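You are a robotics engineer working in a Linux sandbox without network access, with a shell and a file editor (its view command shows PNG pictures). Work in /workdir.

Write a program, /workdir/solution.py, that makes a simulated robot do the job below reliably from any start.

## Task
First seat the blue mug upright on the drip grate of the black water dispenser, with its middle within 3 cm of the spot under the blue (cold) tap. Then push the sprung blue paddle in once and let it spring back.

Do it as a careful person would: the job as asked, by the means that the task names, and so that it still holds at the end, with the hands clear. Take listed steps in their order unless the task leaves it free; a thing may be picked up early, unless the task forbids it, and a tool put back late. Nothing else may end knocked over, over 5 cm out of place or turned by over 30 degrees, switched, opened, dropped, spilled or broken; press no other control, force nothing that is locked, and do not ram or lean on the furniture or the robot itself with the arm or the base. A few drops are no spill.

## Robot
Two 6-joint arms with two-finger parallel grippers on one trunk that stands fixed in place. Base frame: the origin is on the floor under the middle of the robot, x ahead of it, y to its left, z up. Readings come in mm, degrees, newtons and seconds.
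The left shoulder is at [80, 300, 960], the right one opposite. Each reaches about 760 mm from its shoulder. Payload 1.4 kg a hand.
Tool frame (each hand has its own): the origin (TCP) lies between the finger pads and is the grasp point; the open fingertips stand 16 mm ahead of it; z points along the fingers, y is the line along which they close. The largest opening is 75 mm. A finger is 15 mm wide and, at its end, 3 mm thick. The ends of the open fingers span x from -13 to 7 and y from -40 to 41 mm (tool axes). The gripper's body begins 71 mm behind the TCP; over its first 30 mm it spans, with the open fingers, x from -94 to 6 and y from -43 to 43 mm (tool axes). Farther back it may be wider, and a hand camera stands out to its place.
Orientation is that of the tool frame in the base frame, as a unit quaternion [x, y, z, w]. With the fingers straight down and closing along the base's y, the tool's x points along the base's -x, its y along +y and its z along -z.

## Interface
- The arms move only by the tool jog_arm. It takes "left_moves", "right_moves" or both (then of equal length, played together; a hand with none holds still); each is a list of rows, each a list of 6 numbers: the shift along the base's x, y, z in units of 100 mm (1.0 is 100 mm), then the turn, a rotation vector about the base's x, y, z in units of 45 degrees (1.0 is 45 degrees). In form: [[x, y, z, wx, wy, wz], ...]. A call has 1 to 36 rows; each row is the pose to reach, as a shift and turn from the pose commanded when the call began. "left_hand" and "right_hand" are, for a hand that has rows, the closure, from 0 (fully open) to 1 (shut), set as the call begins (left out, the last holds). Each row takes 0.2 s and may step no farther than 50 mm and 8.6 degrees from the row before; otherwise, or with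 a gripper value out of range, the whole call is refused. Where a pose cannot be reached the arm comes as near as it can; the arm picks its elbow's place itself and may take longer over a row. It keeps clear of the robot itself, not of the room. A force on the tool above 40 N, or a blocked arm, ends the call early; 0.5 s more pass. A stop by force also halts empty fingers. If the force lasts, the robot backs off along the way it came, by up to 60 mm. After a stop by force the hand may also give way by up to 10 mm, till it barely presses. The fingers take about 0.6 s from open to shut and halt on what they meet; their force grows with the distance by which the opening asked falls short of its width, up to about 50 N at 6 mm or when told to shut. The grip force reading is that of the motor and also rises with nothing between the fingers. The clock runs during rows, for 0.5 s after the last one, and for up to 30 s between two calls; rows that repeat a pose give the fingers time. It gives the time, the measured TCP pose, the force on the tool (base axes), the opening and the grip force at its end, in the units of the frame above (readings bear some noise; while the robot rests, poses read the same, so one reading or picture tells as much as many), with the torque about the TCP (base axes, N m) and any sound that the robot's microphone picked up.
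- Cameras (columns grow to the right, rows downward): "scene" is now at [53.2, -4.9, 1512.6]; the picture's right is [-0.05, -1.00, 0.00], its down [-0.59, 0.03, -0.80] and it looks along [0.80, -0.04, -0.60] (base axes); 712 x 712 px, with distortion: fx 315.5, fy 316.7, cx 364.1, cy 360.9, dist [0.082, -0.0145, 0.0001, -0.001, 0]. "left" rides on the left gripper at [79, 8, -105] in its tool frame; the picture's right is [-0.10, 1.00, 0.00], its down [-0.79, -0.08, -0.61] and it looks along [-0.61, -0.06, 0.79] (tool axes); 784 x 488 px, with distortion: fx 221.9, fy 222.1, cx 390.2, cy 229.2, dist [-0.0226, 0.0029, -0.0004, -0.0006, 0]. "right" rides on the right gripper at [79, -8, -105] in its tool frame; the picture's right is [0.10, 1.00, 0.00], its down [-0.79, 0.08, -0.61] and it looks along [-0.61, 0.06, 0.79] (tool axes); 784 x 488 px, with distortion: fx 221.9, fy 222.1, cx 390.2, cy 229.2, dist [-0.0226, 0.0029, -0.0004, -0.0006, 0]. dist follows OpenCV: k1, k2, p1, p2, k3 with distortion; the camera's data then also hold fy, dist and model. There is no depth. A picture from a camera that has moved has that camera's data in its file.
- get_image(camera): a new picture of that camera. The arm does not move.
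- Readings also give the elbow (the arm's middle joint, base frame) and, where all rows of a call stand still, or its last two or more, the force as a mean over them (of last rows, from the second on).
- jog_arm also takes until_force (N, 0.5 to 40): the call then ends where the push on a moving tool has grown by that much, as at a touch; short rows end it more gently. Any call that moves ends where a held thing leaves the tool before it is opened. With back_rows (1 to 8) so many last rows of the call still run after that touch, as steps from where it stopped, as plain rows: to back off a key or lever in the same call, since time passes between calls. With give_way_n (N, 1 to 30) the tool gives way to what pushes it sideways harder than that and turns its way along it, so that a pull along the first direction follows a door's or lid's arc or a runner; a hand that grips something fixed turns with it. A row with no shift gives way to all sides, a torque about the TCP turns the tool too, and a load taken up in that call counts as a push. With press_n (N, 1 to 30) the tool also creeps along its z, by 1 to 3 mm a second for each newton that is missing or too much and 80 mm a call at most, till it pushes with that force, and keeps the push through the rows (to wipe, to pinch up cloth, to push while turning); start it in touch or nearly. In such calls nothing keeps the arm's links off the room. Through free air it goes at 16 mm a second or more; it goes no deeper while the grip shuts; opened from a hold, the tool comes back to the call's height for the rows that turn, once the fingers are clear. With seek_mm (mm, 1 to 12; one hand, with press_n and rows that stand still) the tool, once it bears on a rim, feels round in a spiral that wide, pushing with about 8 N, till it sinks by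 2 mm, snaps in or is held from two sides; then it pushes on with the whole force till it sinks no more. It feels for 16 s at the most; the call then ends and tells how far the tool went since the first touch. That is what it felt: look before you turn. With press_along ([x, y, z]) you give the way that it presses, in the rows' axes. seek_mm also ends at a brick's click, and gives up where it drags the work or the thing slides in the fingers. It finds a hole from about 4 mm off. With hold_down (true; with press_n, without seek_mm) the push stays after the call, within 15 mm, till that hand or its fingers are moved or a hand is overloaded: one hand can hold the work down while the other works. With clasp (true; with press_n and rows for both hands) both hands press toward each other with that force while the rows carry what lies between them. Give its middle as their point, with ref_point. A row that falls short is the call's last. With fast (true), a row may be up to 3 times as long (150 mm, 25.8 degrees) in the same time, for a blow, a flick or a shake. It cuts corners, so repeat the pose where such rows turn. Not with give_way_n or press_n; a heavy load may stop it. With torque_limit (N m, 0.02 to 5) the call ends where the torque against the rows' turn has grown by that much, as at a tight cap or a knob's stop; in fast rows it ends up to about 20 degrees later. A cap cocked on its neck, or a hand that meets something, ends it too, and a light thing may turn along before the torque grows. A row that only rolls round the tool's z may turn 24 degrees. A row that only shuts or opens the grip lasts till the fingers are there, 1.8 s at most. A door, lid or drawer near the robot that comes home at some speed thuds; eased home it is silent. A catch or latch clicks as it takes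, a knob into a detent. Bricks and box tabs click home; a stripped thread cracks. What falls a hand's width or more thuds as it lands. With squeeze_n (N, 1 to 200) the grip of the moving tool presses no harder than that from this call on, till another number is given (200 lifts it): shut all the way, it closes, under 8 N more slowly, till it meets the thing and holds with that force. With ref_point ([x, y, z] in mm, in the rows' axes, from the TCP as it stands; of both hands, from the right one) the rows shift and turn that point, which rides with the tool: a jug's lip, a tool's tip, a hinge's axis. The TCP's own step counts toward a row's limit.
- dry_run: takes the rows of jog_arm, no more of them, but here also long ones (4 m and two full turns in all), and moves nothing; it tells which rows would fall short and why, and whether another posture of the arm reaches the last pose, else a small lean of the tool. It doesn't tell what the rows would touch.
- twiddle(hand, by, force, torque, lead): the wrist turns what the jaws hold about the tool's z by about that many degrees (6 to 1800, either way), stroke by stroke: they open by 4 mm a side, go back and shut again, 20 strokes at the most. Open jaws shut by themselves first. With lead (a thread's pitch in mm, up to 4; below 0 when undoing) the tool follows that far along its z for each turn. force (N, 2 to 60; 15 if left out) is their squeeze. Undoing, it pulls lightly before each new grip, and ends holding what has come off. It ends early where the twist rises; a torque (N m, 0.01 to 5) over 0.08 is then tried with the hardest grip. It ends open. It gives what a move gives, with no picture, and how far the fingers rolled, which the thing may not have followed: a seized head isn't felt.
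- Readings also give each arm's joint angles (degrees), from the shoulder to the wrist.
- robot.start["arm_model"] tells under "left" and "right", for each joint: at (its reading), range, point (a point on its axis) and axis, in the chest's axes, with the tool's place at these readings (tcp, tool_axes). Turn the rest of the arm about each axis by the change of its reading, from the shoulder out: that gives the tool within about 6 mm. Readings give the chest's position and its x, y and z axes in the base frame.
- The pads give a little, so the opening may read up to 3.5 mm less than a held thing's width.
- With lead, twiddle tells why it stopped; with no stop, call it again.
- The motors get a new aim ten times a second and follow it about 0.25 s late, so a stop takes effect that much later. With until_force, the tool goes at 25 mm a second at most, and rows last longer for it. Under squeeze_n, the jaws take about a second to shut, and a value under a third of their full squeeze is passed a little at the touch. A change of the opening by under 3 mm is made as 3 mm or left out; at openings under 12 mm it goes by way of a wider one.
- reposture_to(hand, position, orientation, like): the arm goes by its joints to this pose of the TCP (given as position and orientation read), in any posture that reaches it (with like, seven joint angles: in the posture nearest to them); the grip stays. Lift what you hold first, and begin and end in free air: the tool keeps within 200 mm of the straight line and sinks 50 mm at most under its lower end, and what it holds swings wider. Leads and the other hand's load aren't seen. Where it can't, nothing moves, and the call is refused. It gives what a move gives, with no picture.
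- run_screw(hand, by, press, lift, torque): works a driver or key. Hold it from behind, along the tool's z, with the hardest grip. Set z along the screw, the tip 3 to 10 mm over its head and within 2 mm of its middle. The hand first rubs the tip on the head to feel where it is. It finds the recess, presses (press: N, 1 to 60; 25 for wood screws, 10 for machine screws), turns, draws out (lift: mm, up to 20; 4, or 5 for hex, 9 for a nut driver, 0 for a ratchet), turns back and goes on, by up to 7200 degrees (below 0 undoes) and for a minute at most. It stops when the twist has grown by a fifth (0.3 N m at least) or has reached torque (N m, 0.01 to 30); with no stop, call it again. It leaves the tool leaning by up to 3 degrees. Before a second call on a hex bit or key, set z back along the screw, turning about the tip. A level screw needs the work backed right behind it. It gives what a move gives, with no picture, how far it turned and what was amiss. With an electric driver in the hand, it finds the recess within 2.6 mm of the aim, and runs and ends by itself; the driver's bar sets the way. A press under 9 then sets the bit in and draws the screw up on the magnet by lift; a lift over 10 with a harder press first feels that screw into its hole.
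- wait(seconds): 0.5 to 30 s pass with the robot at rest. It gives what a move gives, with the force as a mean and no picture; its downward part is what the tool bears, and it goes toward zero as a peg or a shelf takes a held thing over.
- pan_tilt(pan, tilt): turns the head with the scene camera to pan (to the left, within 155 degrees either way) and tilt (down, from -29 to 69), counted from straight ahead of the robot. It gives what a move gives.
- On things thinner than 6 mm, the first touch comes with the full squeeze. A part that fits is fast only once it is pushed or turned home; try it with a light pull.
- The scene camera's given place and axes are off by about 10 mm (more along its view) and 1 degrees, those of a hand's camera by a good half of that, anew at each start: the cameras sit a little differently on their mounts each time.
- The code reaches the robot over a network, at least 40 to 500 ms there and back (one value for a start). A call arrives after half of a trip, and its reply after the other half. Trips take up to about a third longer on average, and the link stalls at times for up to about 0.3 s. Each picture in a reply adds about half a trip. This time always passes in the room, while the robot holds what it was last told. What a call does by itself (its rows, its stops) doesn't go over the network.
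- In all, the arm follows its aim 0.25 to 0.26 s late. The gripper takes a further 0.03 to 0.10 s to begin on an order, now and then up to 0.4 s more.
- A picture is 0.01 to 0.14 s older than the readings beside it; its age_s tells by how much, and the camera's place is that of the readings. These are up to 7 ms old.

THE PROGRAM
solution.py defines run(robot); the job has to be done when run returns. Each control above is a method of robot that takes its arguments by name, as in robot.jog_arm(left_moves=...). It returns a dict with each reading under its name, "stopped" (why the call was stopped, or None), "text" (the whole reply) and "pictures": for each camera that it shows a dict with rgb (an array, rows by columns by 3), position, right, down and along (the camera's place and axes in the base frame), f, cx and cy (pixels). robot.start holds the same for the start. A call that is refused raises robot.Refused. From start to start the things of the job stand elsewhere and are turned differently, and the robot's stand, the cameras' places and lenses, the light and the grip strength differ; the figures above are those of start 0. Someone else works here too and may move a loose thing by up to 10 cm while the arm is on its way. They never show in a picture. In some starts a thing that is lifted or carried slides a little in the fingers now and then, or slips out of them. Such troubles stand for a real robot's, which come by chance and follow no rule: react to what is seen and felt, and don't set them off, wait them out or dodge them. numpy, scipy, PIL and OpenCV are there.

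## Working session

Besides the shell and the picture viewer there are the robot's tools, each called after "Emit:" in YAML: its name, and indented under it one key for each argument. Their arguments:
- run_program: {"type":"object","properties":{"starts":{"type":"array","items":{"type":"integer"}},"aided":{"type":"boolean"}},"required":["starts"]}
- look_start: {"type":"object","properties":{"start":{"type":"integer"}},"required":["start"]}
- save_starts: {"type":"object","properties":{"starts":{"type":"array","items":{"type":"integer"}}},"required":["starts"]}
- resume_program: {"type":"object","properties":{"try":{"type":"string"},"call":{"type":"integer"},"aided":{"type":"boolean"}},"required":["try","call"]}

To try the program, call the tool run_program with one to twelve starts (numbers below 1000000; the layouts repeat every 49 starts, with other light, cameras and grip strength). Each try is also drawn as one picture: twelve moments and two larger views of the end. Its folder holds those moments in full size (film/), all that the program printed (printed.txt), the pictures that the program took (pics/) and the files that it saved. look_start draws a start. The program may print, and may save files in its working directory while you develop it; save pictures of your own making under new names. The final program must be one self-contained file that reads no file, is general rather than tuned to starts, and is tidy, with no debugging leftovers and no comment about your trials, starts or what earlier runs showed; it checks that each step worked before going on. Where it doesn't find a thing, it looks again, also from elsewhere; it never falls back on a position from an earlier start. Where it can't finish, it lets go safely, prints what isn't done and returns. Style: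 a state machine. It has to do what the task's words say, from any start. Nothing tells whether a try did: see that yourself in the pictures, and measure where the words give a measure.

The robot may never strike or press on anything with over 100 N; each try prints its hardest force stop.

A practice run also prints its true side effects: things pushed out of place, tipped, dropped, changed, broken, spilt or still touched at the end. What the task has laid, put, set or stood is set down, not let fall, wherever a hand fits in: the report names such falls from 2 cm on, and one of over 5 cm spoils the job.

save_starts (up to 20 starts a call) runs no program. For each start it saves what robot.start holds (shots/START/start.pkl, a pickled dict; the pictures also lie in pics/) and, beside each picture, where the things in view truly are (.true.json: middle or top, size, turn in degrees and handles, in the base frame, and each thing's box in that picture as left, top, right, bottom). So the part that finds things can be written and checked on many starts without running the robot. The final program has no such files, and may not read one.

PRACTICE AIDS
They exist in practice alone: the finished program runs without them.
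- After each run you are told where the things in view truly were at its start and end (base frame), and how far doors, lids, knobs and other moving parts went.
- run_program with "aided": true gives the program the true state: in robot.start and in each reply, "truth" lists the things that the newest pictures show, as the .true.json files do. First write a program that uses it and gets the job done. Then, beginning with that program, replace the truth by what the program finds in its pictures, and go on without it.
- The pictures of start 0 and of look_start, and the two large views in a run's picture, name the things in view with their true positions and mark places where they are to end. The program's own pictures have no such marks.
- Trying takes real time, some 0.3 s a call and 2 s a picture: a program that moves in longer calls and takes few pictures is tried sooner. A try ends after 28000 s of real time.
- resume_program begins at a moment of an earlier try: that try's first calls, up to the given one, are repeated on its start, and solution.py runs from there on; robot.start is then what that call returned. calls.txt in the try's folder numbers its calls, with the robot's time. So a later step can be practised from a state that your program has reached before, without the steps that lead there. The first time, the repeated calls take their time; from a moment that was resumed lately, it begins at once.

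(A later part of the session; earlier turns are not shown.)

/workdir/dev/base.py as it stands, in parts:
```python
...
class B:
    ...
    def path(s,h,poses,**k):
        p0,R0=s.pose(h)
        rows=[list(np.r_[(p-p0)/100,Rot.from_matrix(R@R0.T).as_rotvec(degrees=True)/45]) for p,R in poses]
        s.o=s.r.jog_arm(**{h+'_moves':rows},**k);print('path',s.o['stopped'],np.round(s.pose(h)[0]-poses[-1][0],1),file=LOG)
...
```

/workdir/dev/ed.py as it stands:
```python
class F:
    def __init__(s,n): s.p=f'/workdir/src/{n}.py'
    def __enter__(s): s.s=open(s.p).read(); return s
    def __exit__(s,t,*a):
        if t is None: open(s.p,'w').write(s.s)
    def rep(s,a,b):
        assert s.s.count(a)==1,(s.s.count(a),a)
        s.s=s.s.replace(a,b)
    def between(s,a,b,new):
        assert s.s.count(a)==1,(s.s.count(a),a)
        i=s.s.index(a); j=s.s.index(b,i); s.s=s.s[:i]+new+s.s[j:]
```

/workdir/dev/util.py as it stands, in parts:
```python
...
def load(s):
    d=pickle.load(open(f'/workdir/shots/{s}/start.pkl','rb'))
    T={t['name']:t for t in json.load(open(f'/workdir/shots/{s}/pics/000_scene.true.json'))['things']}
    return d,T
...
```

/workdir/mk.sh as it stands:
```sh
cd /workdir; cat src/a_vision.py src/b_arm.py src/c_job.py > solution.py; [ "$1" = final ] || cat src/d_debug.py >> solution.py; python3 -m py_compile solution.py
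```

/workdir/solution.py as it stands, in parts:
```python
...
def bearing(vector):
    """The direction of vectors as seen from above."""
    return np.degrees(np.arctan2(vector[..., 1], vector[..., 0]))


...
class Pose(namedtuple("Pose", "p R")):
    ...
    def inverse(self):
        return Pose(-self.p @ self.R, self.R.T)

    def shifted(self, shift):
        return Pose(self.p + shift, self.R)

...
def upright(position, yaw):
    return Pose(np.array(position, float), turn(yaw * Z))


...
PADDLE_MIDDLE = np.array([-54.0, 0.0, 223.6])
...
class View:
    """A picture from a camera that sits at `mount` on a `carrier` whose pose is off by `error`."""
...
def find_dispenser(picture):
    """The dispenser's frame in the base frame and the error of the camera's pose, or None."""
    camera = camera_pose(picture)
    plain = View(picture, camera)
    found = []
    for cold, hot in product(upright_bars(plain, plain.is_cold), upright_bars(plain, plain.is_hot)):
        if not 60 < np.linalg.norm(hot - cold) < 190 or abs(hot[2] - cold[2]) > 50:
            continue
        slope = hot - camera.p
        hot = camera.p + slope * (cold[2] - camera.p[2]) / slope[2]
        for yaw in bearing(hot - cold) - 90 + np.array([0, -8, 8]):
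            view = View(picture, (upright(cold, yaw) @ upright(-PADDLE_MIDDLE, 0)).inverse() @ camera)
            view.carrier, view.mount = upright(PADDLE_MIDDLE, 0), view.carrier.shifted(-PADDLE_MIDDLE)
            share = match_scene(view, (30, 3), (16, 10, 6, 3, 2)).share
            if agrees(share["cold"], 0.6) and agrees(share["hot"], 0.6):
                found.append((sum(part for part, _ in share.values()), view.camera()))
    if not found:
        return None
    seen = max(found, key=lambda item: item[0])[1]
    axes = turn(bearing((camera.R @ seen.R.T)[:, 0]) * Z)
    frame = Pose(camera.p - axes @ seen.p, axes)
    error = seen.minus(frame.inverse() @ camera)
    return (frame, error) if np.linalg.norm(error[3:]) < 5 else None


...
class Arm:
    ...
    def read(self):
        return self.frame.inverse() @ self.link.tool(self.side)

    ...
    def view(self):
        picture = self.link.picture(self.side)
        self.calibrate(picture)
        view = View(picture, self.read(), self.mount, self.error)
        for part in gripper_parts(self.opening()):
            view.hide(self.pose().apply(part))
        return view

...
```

```bash
cd /workdir && cat src/c_job.py; cat src/d_debug.py
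```

```text
# ----------------------------------------------------------------------------- state machine

HAND_DOUBT = (5.0, 2.0)  # how much a hand's error changes from one posture to the next


class GiveUp(Exception):
    """The job can't be finished."""


class Job:
    """Each state is a method that does one step, checks it, and returns the next state."""

    VISITS = 14  # how often a state may be entered

    def __init__(self, robot):
        self.link = Link(robot)
        self.frame = self.head_error = None
        self.arms, self.takers, self.arm = [], [], None
        self.seats = {}   # for each arm, the merit and the pose of its best place on the grate
        self.mug = self.sweep = self.target = self.touch = None
        self.held = None  # the mug's pose in the tool frame while it is held
        self.width = 0.0  # the opening at which it was last seen to sit well
        self.placings = 0
        self.seated = self.touched = self.pushed = False

    def run(self):
        state, visits = self.survey, Counter()
        try:
            while state:
                visits[state] += 1
                if visits[state] > self.VISITS:
                    raise GiveUp(f"no progress at the step '{state.__name__}'")
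                try:
                    state = state()
                except Interrupted as stop:
                    print(f"Move interrupted ({stop}).")
                    state = self.recover
            print("Done: the mug stands under the cold tap, and the paddle was pushed once.")
        except (GiveUp, self.link.robot.Refused) as reason:
            self.stand_down()
            left = [text for text, done in (("seating the mug", self.seated),
                                            ("pushing the paddle", self.pushed)) if not done]
            print(f"Not done: {' and '.join(left) or 'the last check'} ({reason}).")

    # States

    def survey(self):
        """Find the dispenser, turning the head if need be, and draw both hands in."""
        for picture in self.head_pictures():
            found = find_dispenser(picture)
            if found:
                self.frame, self.head_error = found
                self.arms = [Arm(self.link, side, self.frame) for side in ("left", "right")]
                self.seats = {arm: plan_seat(arm) for arm in self.arms}
                for self.arm in self.arms:
                    self.arm.park()
                return self.search
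        raise GiveUp("the dispenser is not in sight")

    def search(self):
        """Find the mug with the head's camera or, failing that, with the hands' cameras."""
        self.arm.park()
        for picture in self.head_pictures():
            self.mug = self.spot_mug(picture)
            if self.mug:
                return self.decide
        for arm in self.arms:
            self.take(arm)
            view = self.locate(arm)
            self.mug = find_mug(view, HAND_DOUBT)
            if self.mug:
                return self.decide
        self.seated = False
        raise GiveUp("no upright mug is in sight")

    def decide(self):
        """Choose what the mug needs next, and the arm for it."""
        self.seated = self.in_place()
        if self.seated:
            return self.finish if self.touched else self.aim
        for takers in (self.seaters(), self.arms):
            self.takers = takers
            ease = {arm: min(pinch_merit(arm, self.mug), 12) for arm in takers}
            able = [arm for arm in takers if ease[arm] > 0 or self.mug.p[2] > COUNTER_Z / 2]
            if able:
                self.take(max(able, key=lambda a: ease[a] + self.seats[a][0] + 4 * (a is self.arm)))
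                return self.grasp
            self.sweep = plan_sweep(self.arms, takers, self.mug)
            if self.sweep:
                after = sweep_path(self.sweep, self.mug)[1]
                if abs(self.sweep.angle) > 45 or max(pinch_merit(a, after) for a in takers) > 5 \
                        or takers is self.arms:
                    self.take(self.sweep.arm)
                    return self.turn_mug
        raise GiveUp("the mug's handle is out of reach")

    def turn_mug(self):
        """Push the handle round with the side of the shut fingers."""
        arm = self.arm

        def beside(back):
            path = sweep_path(self.sweep, self.mug)[0]
            return Pose(path.p[0] - back * path.R[0, :, 2], path.R[0])

        arm.travel(beside(55), opening=0)
        if not self.mug_stayed(25):
            return self.look_again
        self.sweep = plan_sweep([arm], self.takers, self.mug)
        if not self.sweep:
            return self.look_again
        arm.follow([arm.eased(beside(40)), beside(0)], 10)
        if not self.mug_stayed(15):
            return self.look_again
        path, self.mug = sweep_path(self.sweep, self.mug)
        poses = [Pose(*pose) for pose in zip(*path)]
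        free = poses[-1].shifted(10 * np.sign(self.sweep.angle) * poses[-1].R[:, 1])
        arm.follow(poses + [poses[-1], free], 8)
        arm.follow([arm.eased(free.shifted(15 * Z - 60 * free.R[:, 2]))], 15)
        arm.grip(FULLY_OPEN)
        return self.decide if self.see_mug() else self.search

    def grasp(self):
        """Bring the open fingers round the handle, by sight, and pinch it."""
        arm, opening = self.arm, pinch_opening(self.mug)
        before = arm.eased(self.mug @ PINCH.plus(np.array([60, 0, 30, 0, -6, 0])))
        if np.linalg.norm(before.p - arm.pose().p) < 70:
            arm.follow([before], 20, opening)
        else:
            arm.travel(before, opening)
        if not self.mug_stayed(25):
            return self.look_again
        arm.follow([arm.eased(self.mug @ PINCH.shifted(35 * X)),
                    self.mug @ PINCH.shifted(8 * X)], 12)
        for _ in range(2):
            if not self.mug_stayed(12):
                return self.look_again
            arm.settle(self.mug @ PINCH)
        arm.grip(0)
        if not self.holding():
            arm.grip(LOOSE)
            return self.look_again
        self.held, self.width = arm.pose().inverse() @ self.mug, arm.opening()
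        return self.lift

    def lift(self):
        """Raise the mug just clear of what it stands on, and choose where it goes."""
        arm = self.arm
        raised = self.mug.shifted(14 * Z)
        arm.follow([self.hand_for(raised)], 2.5, load=1.0)
        if not (self.bring(raised) and self.check_hold()):
            return self.recover
        if arm in self.seaters():
            self.target = plan_seat(arm)[1]
        else:
            self.target = plan_handover(arm, self.seaters())
        return self.carry

    def carry(self):
        """Carry the mug low along the counter and, if it is to be seated, over the tray's edge."""
        above = self.target.shifted(18 * Z)
        if self.mug.p[2] < COUNTER_Z / 2:
            lane = Pose(np.array([-135, self.mug.p[1], COUNTER_Z + 16]), self.mug.R)
            ahead = Pose(np.array([-125, above.p[1], COUNTER_Z + 16]), above.R)
            if not (self.bring(lane) and self.bring(ahead) and self.check_hold()):
                return self.recover
            if self.target.p[2] > COUNTER_Z / 2:
                if not self.bring(Pose(np.r_[-105, above.p[1:]], above.R)):
                    return self.recover
        if not (self.bring(above, 65) and self.check_hold()):
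            return self.recover
        return self.set_down

    def set_down(self):
        """Lower the mug onto its place, let go, and look where it stands."""
        self.arm.follow([self.hand_for(self.target)], 2.5, load=0.0, learn=False)
        if not self.check_hold():
            return self.recover
        self.unhand()
        self.placings += 1
        return self.look_again

    def look_again(self):
        """Draw the empty hand back from the mug and see where the mug is now."""
        arm = self.arm
        arm.back_off(60)
        pose = arm.pose()
        yaw = bearing(pose.R[:, 2])
        arm.follow([arm.eased(Pose(pose.p - 30 * heading(yaw) + 35 * Z, pointing(yaw, 25)))], 25,
                   FULLY_OPEN)
        return self.decide if self.see_mug() else self.search

    def recover(self):
        """After a slip or a stop: set down what is still held, and start over from what is seen."""
        self.let_go()
        return self.look_again if self.mug and self.arm.pose().p[0] > -260 else self.search

    def aim(self):
        """Bring the shut fingertips just before the cold paddle, by sight."""
        self.take(max(self.arms, key=lambda a: plan_push(a)[0] + 5 * (a is self.arm)))
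        arm, self.touch = self.arm, plan_push(self.arm)[1]
        arm.travel(self.touch.shifted(-75 * X))
        if self.see_paddle() is None:
            self.locate(arm)
            return self.aim
        self.mug = self.spot_mug(self.link.picture("scene")) or self.mug
        if off_spot(self.mug) > TOLERANCE:
            return self.search
        near = self.touch.shifted(-10 * X)
        arm.follow([self.touch.shifted(-45 * X), near], 12, opening=0)
        self.see_paddle()
        arm.settle(near, 3)
        return self.push

    def push(self):
        """Push the paddle in, harder step by step, until it is seen or felt to be at its stop."""
        arm, angle, stride = self.arm, 0.0, 3.0
        self.touched = True
        at_rest = self.see_paddle(0, 3) or 0.0
        further = (self.touch.p - arm.pose().p)[0] + 0.8 * PUSH_LEVER * np.radians(PADDLE_SWING)
        for _ in range(10):
            before, stop = angle, ""
            try:
                arm.play([arm.command.shifted(further * X)], stride)
            except Interrupted as reason:
                stop = str(reason)
            felt = np.degrees((arm.pose().apply(FINGERTIP) - PUSH_POINT)[0] / PUSH_LEVER)
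            seen = self.see_paddle(np.clip(felt, 0, PADDLE_SWING), 3)
            angle = felt - 1.5 if seen is None else seen - at_rest
            self.pushed = max(before, angle) > PADDLE_SWING - (5 if "force" in stop else 2.5)
            stalled = self.pushed and (angle < before + 0.3 or np.linalg.norm(arm.force()) > 32)
            if stop or stalled or angle > PADDLE_SWING - 0.4:
                break
            further = 0.8 * PUSH_LEVER * np.radians(PADDLE_SWING - angle)
            further, stride = further + (2 if angle > before + 2 else 4), 1.5
        return self.release

    def release(self):
        """Draw the fingers back and see the paddle return."""
        self.arm.rest()
        self.arm.follow([self.touch.shifted(-12 * X)], 5)
        angle = self.see_paddle(0, 4) or 0.0
        self.arm.follow([self.touch.shifted(-75 * X)], 15)
        if angle > PADDLE_SWING / 2:
            raise GiveUp("the paddle did not spring back")
        return self.search

    def finish(self):
        """Take the hands away."""
        self.arm.park()
        if not self.pushed:
            raise GiveUp("the paddle was not seen to go all the way in")
        return None

    # Seeing

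    def head_pictures(self):
        """Pictures from the head: first as it stands, then turned to other sides."""
        yield self.link.picture("scene")
        for pan, tilt in ((0, 35), (-25, 38), (25, 38), (-55, 35), (55, 35), (0, 20)):
            self.link.call("pan_tilt", pan=pan, tilt=tilt)
            yield self.link.picture("scene")

    def spot_mug(self, picture):
        """The standing mug in a picture from the head, or None."""
        view = View(picture, self.frame.inverse() @ camera_pose(picture), error=self.head_error)
        centre_on_paddles(view, 16)
        match_scene(view, (5, 1), (6, 3, 2))
        return find_mug(view, (1, 0.1))

    def locate(self, arm):
        """Face the bay with the hand's camera to learn where the hand truly is."""
        middle = PADDLE_MIDDLE + COLD_TO_HOT / 2
        yaw = np.clip(bearing(middle - arm.root), -30, 30)
        for distance, aside, pitch in ((230, 0, 22), (230, 35, 25), (230, -35, 25), (190, 0, 10)):
            place = np.r_[middle[:2], 115] - distance * heading(yaw)
            arm.travel(Pose(place, pointing(yaw + aside, pitch)))
            view = arm.view()
            centre_on_paddles(view, 60)
            share = match_scene(view, (20, 3), (14, 10, 7, 5, 3, 2)).share
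            if agrees(share["cold"]) and agrees(share["hot"]):
                arm.error, arm.located = view.error, True
                self.seats[arm] = plan_seat(arm)
                return view
        raise GiveUp(f"the {arm.side} hand's camera does not find the paddles")

    def see_mug(self, doubt=10):
        """Look for the standing mug with the working hand's camera, near where it last was."""
        view = self.arm.view()
        centre_on_paddles(view, 16)
        mug = find_mug(view, HAND_DOUBT, self.mug, doubt)
        if mug:
            self.mug, self.arm.error = mug, view.error
        return mug is not None

    def mug_stayed(self, distance):
        """Whether the mug is seen about where it was. From close by, its handle may not show."""
        before = self.mug
        if not self.see_mug(distance / 6) or np.linalg.norm(self.mug.p - before.p) > distance:
            return False
        if abs(self.mug.minus(before)[5]) > 12:
            self.mug = Pose(self.mug.p, before.R)
        return True

    def check_hold(self):
        """See how the mug sits in the fingers, and whether it can be carried on like that."""
        arm = self.arm
        view = arm.view()
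        mug = find_held_mug(view, arm.pose() @ self.held)
        if not mug:
            return False
        arm.error = view.error
        self.held, self.width = arm.pose().inverse() @ mug, arm.opening()
        return lean(PINCH @ self.held) < 9

    def see_paddle(self, angle=0.0, doubt=0.0):
        """The cold paddle's angle as the working hand's camera shows it, or None."""
        view = self.arm.view()
        if not doubt:
            centre_on_paddles(view, 24)
        match = match_scene(view, HAND_DOUBT, (12, 8, 5, 3, 2), swing=angle, swing_doubt=doubt)
        if not (agrees(match.share["cold"], 0.15) and agrees(match.share["hot"], 0.15)):
            return None
        self.arm.error = view.error
        return match.paddle_angle

    def in_place(self):
        """Whether the mug is seated: before the push, with a margin if the arms' reach allows."""
        best = max(off_spot(self.seats[arm][1]) for arm in self.seaters())
        limit = TOLERANCE if self.touched else min(best + 6 + 3 * self.placings, TOLERANCE - 2)
        return self.mug.p[2] > COUNTER_Z / 2 and off_spot(self.mug) < limit

    # Handling

    def seaters(self):
        """The arms that are fit to set the mug on the grate."""
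        best = max(rating for rating, _ in self.seats.values())
        return [arm for arm in self.arms if self.seats[arm][0] >= min(5, best - 2)]

    def take(self, arm):
        """Make this the working arm, with the other one out of the way."""
        if arm is not self.arm:
            self.arm.park()
            self.arm = arm
        if not arm.located:
            self.locate(arm)

    def holding(self):
        return HANDLE_WIDTHS[0] < self.arm.opening() < HANDLE_WIDTHS[1]

    def still_held(self, pose):
        """Look at the mug if the fingers have given, or the hand has risen above its pose."""
        arm = self.arm
        steady = abs(arm.opening() - self.width) < 0.7 and arm.pose().p[2] < pose.p[2] + 7
        return self.holding() and (steady or self.check_hold())

    def hand_for(self, mug):
        """The tool pose that holds the mug like this, or leaning as far as the camera needs room."""
        hand = mug @ self.held.inverse()
        leaning = mug.plus(np.r_[0, 0, 0, max(0, 9 - dip(hand)) * hand.R[:, 1]])
        return leaning.shifted(0.6 * lean(leaning) * Z) @ self.held.inverse()

    def bring(self, mug, leg=110):
        """Move the held mug to a pose in legs, taking up the sag; whether it got there."""
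        arm, start, goal = self.arm, self.arm.pose(), self.hand_for(mug)
        step = goal.minus(start)
        legs = int(np.linalg.norm(step[:3]) / leg) + 1
        for number in range(1, legs + 1):
            pose = start.plus(step * number / legs)
            for _ in range(3):
                if np.linalg.norm(pose.minus(arm.pose())) > 4.5:
                    arm.follow([pose], 22, learn=False)
                    if not self.still_held(pose):
                        return False
                    arm.learn()
            if np.linalg.norm(pose.p - arm.pose().p) > 10:
                return False
        return True

    def roll_upright(self, place):
        """Stand the held mug's toe at its place, loosen the pinch, and roll it onto its foot."""
        arm = self.arm
        shift = place.apply(TOE) - (arm.pose() @ self.held).apply(TOE)
        arm.play([arm.command.shifted(shift * (1, 1, 0))], 8)
        shift = place.apply(TOE) - (arm.pose() @ self.held).apply(TOE)
        hand = arm.pose().shifted(shift)
        arm.follow([hand], 4, load=0.0, learn=False)
        mug = hand @ self.held
        if lean(mug) > 5:
            pivot = HANDLE[np.argmin(np.linalg.norm(self.held.apply(HANDLE), axis=1))]
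            toe, own = upright(TOE, 0), self.held.apply(pivot)
            roll = subdivide([mug @ toe, place @ toe], 45, 3)
            axes = pointing(bearing(hand.R[:, 2]), np.linspace(dip(hand), dip(PINCH), len(roll)))
            arm.grip(0, LIGHT_SQUEEZE)
            arm.follow([Pose(stage.apply(pivot - TOE) - R @ own, R)
                        for stage, R in zip(roll, axes)], 8, learn=False)

    def let_go(self):
        """Free the working hand: a mug in it goes onto the nearest level place."""
        if self.held and self.holding():
            self.check_hold()
            mug = self.arm.pose() @ self.held
            x, y, z = mug.apply(TOE)
            if x > TRAY_X + TRAY_RADIUS and z > COUNTER_Z / 2:
                toe = (38, np.clip(y, -15, 15), 0)
            else:
                toe = (np.interp(lean(mug), (45, 60), (-108, -130)), y, COUNTER_Z)
            self.roll_upright(upright(toe, bearing(mug.R[:, 1]) - 90) @ upright(-TOE, 0))
        if self.held:
            self.unhand()

    def unhand(self):
        """Open the fingers once they neither bear nor press."""
        self.arm.rest()
        self.mug, self.held = self.arm.pose() @ self.held, None
        self.arm.grip(LOOSE)

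    def stand_down(self):
        """Let go and take the hand away, as far as the robot allows."""
        if self.arm:
            try:
                self.let_go()
                if not self.arm.parked:
                    self.arm.back_off(50)
                self.arm.park()
            except (Interrupted, self.link.robot.Refused) as stop:
                print(f"The hand could not be taken away ({stop}).")


def run(robot):
    Job(robot).run()


# ---- development wrapper
import pickle as _pk, time as _tm
np.set_printoptions(precision=1, suppress=True, linewidth=200)
_L=open('log.txt','w'); _J=[]; _N=[0]
def _log(*a): print(f"[{_J[0].link.readings['t']:.1f}]",*a,file=_L,flush=True)
_T={};_M=[]
def _truth(o):
    for t in o.get('truth',[]) or []: _T[t['name']]=t
def _tm_():
    if 'mug' not in _T or 'cold water drip grate' not in _T: return ''
    _truth(_J[0].link.readings) if _T.get('last')=='move' else None
    g=_T['cold water drip grate'];F=upright(g['top'],g['yaw']+90);m=_T['mug'];a=wrap(m['yaw']-g['yaw']-90)
    c=F.inverse().apply(np.array(m['centre']))-19*heading(a)
    return f"| true {c[:2]} z{m['foot_top_z'][0]-g['top'][2]:.0f} a{a:.0f} tilt{m['tilt']} pad{_T['cold water paddle']['now']}"
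def _m(m): return 'None' if m is None else f"{m.p} a{bearing(m.R[:,0]):.0f} lean{lean(m):.1f}"
def _wrap(cls,name,after=None,before=None):
    f=getattr(cls,name)
    def g(s,*a,**k):
        if before: before(s,*a,**k)
        r=f(s,*a,**k)
        if after: after(s,r,*a,**k)
        return r
    g.__name__=name;setattr(cls,name,g)
for _n in [n for n in 'survey search decide turn_mug grasp lift carry insert set_down look_again recover aim push release finish nudge'.split() if hasattr(Job,n)]:
    _wrap(Job,_n,before=lambda s,n=_n:_log('STATE',n,s.arm and s.arm.side,(s.sweep[1:] if n=='turn_mug' else _m(s.target) if n=='carry' else ''),_tm_()))
_wrap(Job,'see_mug',lambda s,r,*a:_log(' see',r,_m(s.mug),'e',s.arm.error,_tm_()))
_wrap(Job,'locate',lambda s,r,a:_log(' locate',a.side,a.error,a.calibrated))
_wrap(Job,'check_hold',lambda s,r:_log(' hold',r,_m(s.arm.pose()@s.held),'inhand',(PINCH@s.held).minus(upright((0,0,0),0)),'e',s.arm.error,_tm_()))
_wrap(Job,'see_paddle',lambda s,r,*a:_log(' paddle',r and round(r,1),'tip',s.arm.pose().apply(FINGERTIP)-PUSH_POINT,'F',s.arm.force(),'e',s.arm.error,_tm_()[-8:]))
def _played(s,r,c,*a,**k):
    _T['last']='move';p=s.pose()
    _M.append((s.side,s.link.readings[s.side+'_joint angles'],tuple(s.frame@s.command),tuple(s.link.tool(s.side)),bool(_J[0].held),s.link.readings['t']));_pk.dump((s.link.robot.start['arm_model'],_M),open('moves.pkl','wb'))
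    _log('   mv',s.side[0],len(c),p.p,f"y{bearing(p.R[:,2]):.0f} p{np.degrees(np.arcsin(-p.R[2,2])):.0f} reach{s.reach(p):.0f} clr{clearance(p,s.opening()):.0f}",'cmd',s.command.minus(s.read())[:3],'F',s.force(),'w',s.opening(),_tm_() if _J[0].held else '')
_wrap(Arm,'play',_played)
_wrap(Arm,'follow',lambda s,r,p,*a,**k:_log('      miss',p[-1].minus(s.pose())))
def _called(s,r,c,**k):
    x=[l for l in r['text'].split('\n') if not l.startswith(('t:','left_','right_','chest','head','stops so')) and 'allow a turn' not in l]
    if x or r['stopped']: _log('  !!',r['stopped'],x)
_wrap(Link,'call',_called)
def _pic(s,camera):
    o=s.robot.get_image(camera=camera);_truth(o);_T['last']='pic';_T['pic']=o['pictures'][camera];return o['pictures'][camera]
Link.picture=_pic
_ms=match_scene
def match_scene(view,doubt,reaches,mug=None,*a,**k):
    e0=view.error.copy();r=_ms(view,doubt,reaches,mug,*a,**k)
    if _J[0].frame is None: return r
    _N[0]+=1
    _pk.dump(dict(pic=_T['pic'],carrier=tuple(view.carrier),mount=tuple(view.mount),e0=e0,e=view.error,vis=np.packbits(view.visible>.5),mug0=mug and tuple(mug),mug=r.mug and tuple(r.mug),held=bool(_J[0].held),doubt=doubt,reaches=reaches,a=a,k=k,T={n:_T.get(n) for n in('mug','cold water drip grate','cold water paddle')}),open(f'fit{_N[0]:03d}.pkl','wb'))
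    im=np.ascontiguousarray((255*(view.smooth/255)**.7).astype(np.uint8)[...,::-1])
    th={'paddle':Pose(PADDLE_HINGE,turn(-r.paddle_angle*Y))}
    if r.mug: th['mug']=r.mug
    for e in scene_edges(view,th).values():
        q,f,s=view.trace(e,3)
        for u,f1,s1 in zip(view.project(e.points),f,s): cv2.circle(im,tuple(int(x) for x in np.round(u)),1,(0,255,0) if f1 else (0,0,255) if s1 else (0,255,255),-1)
    cv2.imwrite(f'dbg{_N[0]:03d}.jpg',im if im.shape[0]>600 else im[::-1,::-1])
    _log('   fit',_N[0],' '.join(f'{n}{a:.2f}/{b:.2f}' for n,(a,b) in r.share.items()));return r
def run(robot):
    j=Job(robot);_J.append(j);_truth(robot.start);t=_tm.process_time();j.run();_log('END',_m(j.mug),_tm_(),'cpu',round(_tm.process_time()-t))
```

```bash
cd /workdir && cat dev/sum.py; sh mk.sh final; awk 'length>100{print FILENAME": "FNR": "length}' solution.py; python3 -m pyflakes solution.py 2>&1 | head; sh mk.sh; ls; ls runs 2>/dev/null | tail -3
```

```text
# one-line-per-state summary of runs with the given prefix
import re,glob,sys,numpy as np
f=lambda s:np.array(s.split(),float)
for r in sorted(glob.glob(f'/workdir/runs/{sys.argv[1]}*/log.txt')):
    o=[]
    for l in open(r):
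        if m:=re.search(r'STATE (\w+) (\w)',l):
            if m[1] not in('decide','survey'): o.append(m[1][:5]+('.'+m[2] if m[1] in('turn_mug','grasp','aim') else ''))
        elif m:=re.search(r'(see|hold) (True|False) \[(.*?)\] a(\S+) lean(\S+)',l):
            t=re.search(r'true \[(.*?)\] z(\S+) a(\S+) tilt(\d+)',l)
            s='' if m[2]=='True' else 'NO'
            if t:
                e=f(m[3])-np.r_[f(t[1]),float(t[2])]
                if abs(e).max()>6: s+='e'+','.join(str(int(x)) for x in e)
                if int(t[4])>3: s+=f't{t[4]}'
            else: s+=','.join(str(int(x)) for x in f(m[3]))+(f' l{m[5]}' if float(m[5])>3 else '')
            o.append(f'({s})' if s else '.')
        elif m:=re.search(r' paddle (\S+)',l): o.append('p'+m[1])
        elif '!!' in l: o.append('!!'+l.split('!!')[1].replace('None','').strip()[:45])
        elif 'END' in l: o.append(re.sub(' +',' ',l.strip()))
    print(r.split('/')[3],*o,'\n')
solution.py: 390: 102
solution.py: 391: 102
solution.py: 1249: 101
python3.13: No module named pyflakes
__pycache__
dev
mk.sh
pics
runs
shots
solution.py
src
start0
tab.py
022_start139
022_start141
022_start142
```

```bash
cd /workdir/dev && cat > /tmp/e1.py <<'EOF'
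from ed import F
with F('a_vision') as f:
    f.rep('''            view = View(picture, (upright(cold, yaw) @ upright(-PADDLE_MIDDLE, 0)).inverse() @ camera)
            view.carrier, view.mount = upright(PADDLE_MIDDLE, 0), view.carrier.shifted(-PADDLE_MIDDLE)
''','''            view = View(picture, upright(PADDLE_MIDDLE, 0), upright(cold, yaw).inverse() @ camera)
''')
with F('c_job') as f:
    f.rep('"""The tool pose that holds the mug like this, or leaning as far as the camera needs room."""',
          '"""The tool pose that holds the mug like this, or leaning where the camera needs room."""')
EOF
PYTHONPATH=. python3 /tmp/e1.py; cd ..; sh mk.sh final; awk 'length>100{print FILENAME": "FNR": "length}' solution.py
python3 - <<'EOF'
import ast,re,collections
s=open('/workdir/solution.py').read()
t=ast.parse(s)
words=collections.Counter(re.findall(r'[A-Za-z_]\w*',s))
defs=set()
for n in ast.walk(t):
    if isinstance(n,(ast.FunctionDef,ast.ClassDef)): defs.add(n.name)
    if isinstance(n,ast.Name) and isinstance(n.ctx,ast.Store): defs.add(n.id)
    if isinstance(n,ast.Attribute) and isinstance(n.ctx,ast.Store): defs.add(n.attr)
print([d for d in defs if words[d]<2])
# unused locals
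for fn in ast.walk(t):
    if isinstance(fn,ast.FunctionDef):
        st={n.id for n in ast.walk(fn) if isinstance(n,ast.Name) and isinstance(n.ctx,ast.Store)}|{a.arg for a in fn.args.args}
        ld={n.id for n in ast.walk(fn) if isinstance(n,ast.Name) and isinstance(n.ctx,ast.Load)}
        u=st-ld-{'_','self'}
        if u: print(fn.name,u)
EOF
python3 - <<'EOF'
import sys,pickle,json,glob,numpy as np
sys.path.insert(0,'/workdir')
import solution as S
for d in sorted(glob.glob('/workdir/shots/*'),key=lambda x:int(x.split('/')[-1]))[:12]:
    st=pickle.load(open(d+'/start.pkl','rb'))
    r=S.find_dispenser(st['pictures']['scene'])
    print(d, None if r is None else (r[0].p.round(0), round(S.bearing(r[0].R[:,0]),1), r[1].round(1)))
EOF
sh mk.sh
```

```text
['__matmul__']
/workdir/shots/0 (array([768.,   4., 949.]), np.float64(-1.9), array([ 0. ,  0. ,  0. ,  0.1, -0.5, -0. ]))
/workdir/shots/1 (array([770.,  54., 953.]), np.float64(1.3), array([ 0. ,  0. ,  0. , -0.1, -0. ,  0. ]))
/workdir/shots/2 (array([816., 136., 962.]), np.float64(-4.5), array([ 0. ,  0. ,  0. ,  0.4, -0.3, -0. ]))
/workdir/shots/3 (array([723.,  20., 986.]), np.float64(1.3), array([ 0. , -0. ,  0. ,  0.1,  0.1,  0. ]))
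/workdir/shots/4 (array([ 692., -113.,  969.]), np.float64(1.6), array([ 0. ,  0. ,  0. , -0.2, -1.5,  0. ]))
/workdir/shots/5 (array([690.,   0., 940.]), np.float64(4.9), array([ 0. , -0. ,  0. , -1. , -0.2,  0. ]))
/workdir/shots/6 (array([788.,  29., 960.]), np.float64(1.6), array([-0. , -0. ,  0. ,  0.4, -1. , -0. ]))
/workdir/shots/7 (array([729., -92., 974.]), np.float64(6.3), array([ 0. ,  0. ,  0. , -0.4,  0.5, -0. ]))
/workdir/shots/8 (array([597., 131., 968.]), np.float64(0.9), array([ 0. , -0. ,  0. ,  0.3, -0.2, -0. ]))
/workdir/shots/9 (array([796.,  91., 950.]), np.float64(5.3), array([-0. ,  0. ,  0. ,  0.4, -0.6, -0. ]))
/workdir/shots/10 (array([722., -22., 988.]), np.float64(6.2), array([-0. ,  0. ,  0. , -0.2, -0.2,  0. ]))
/workdir/shots/11 (array([687., 190., 978.]), np.float64(2.8), array([0. , 0. , 0. , 0.3, 0.8, 0. ]))
```

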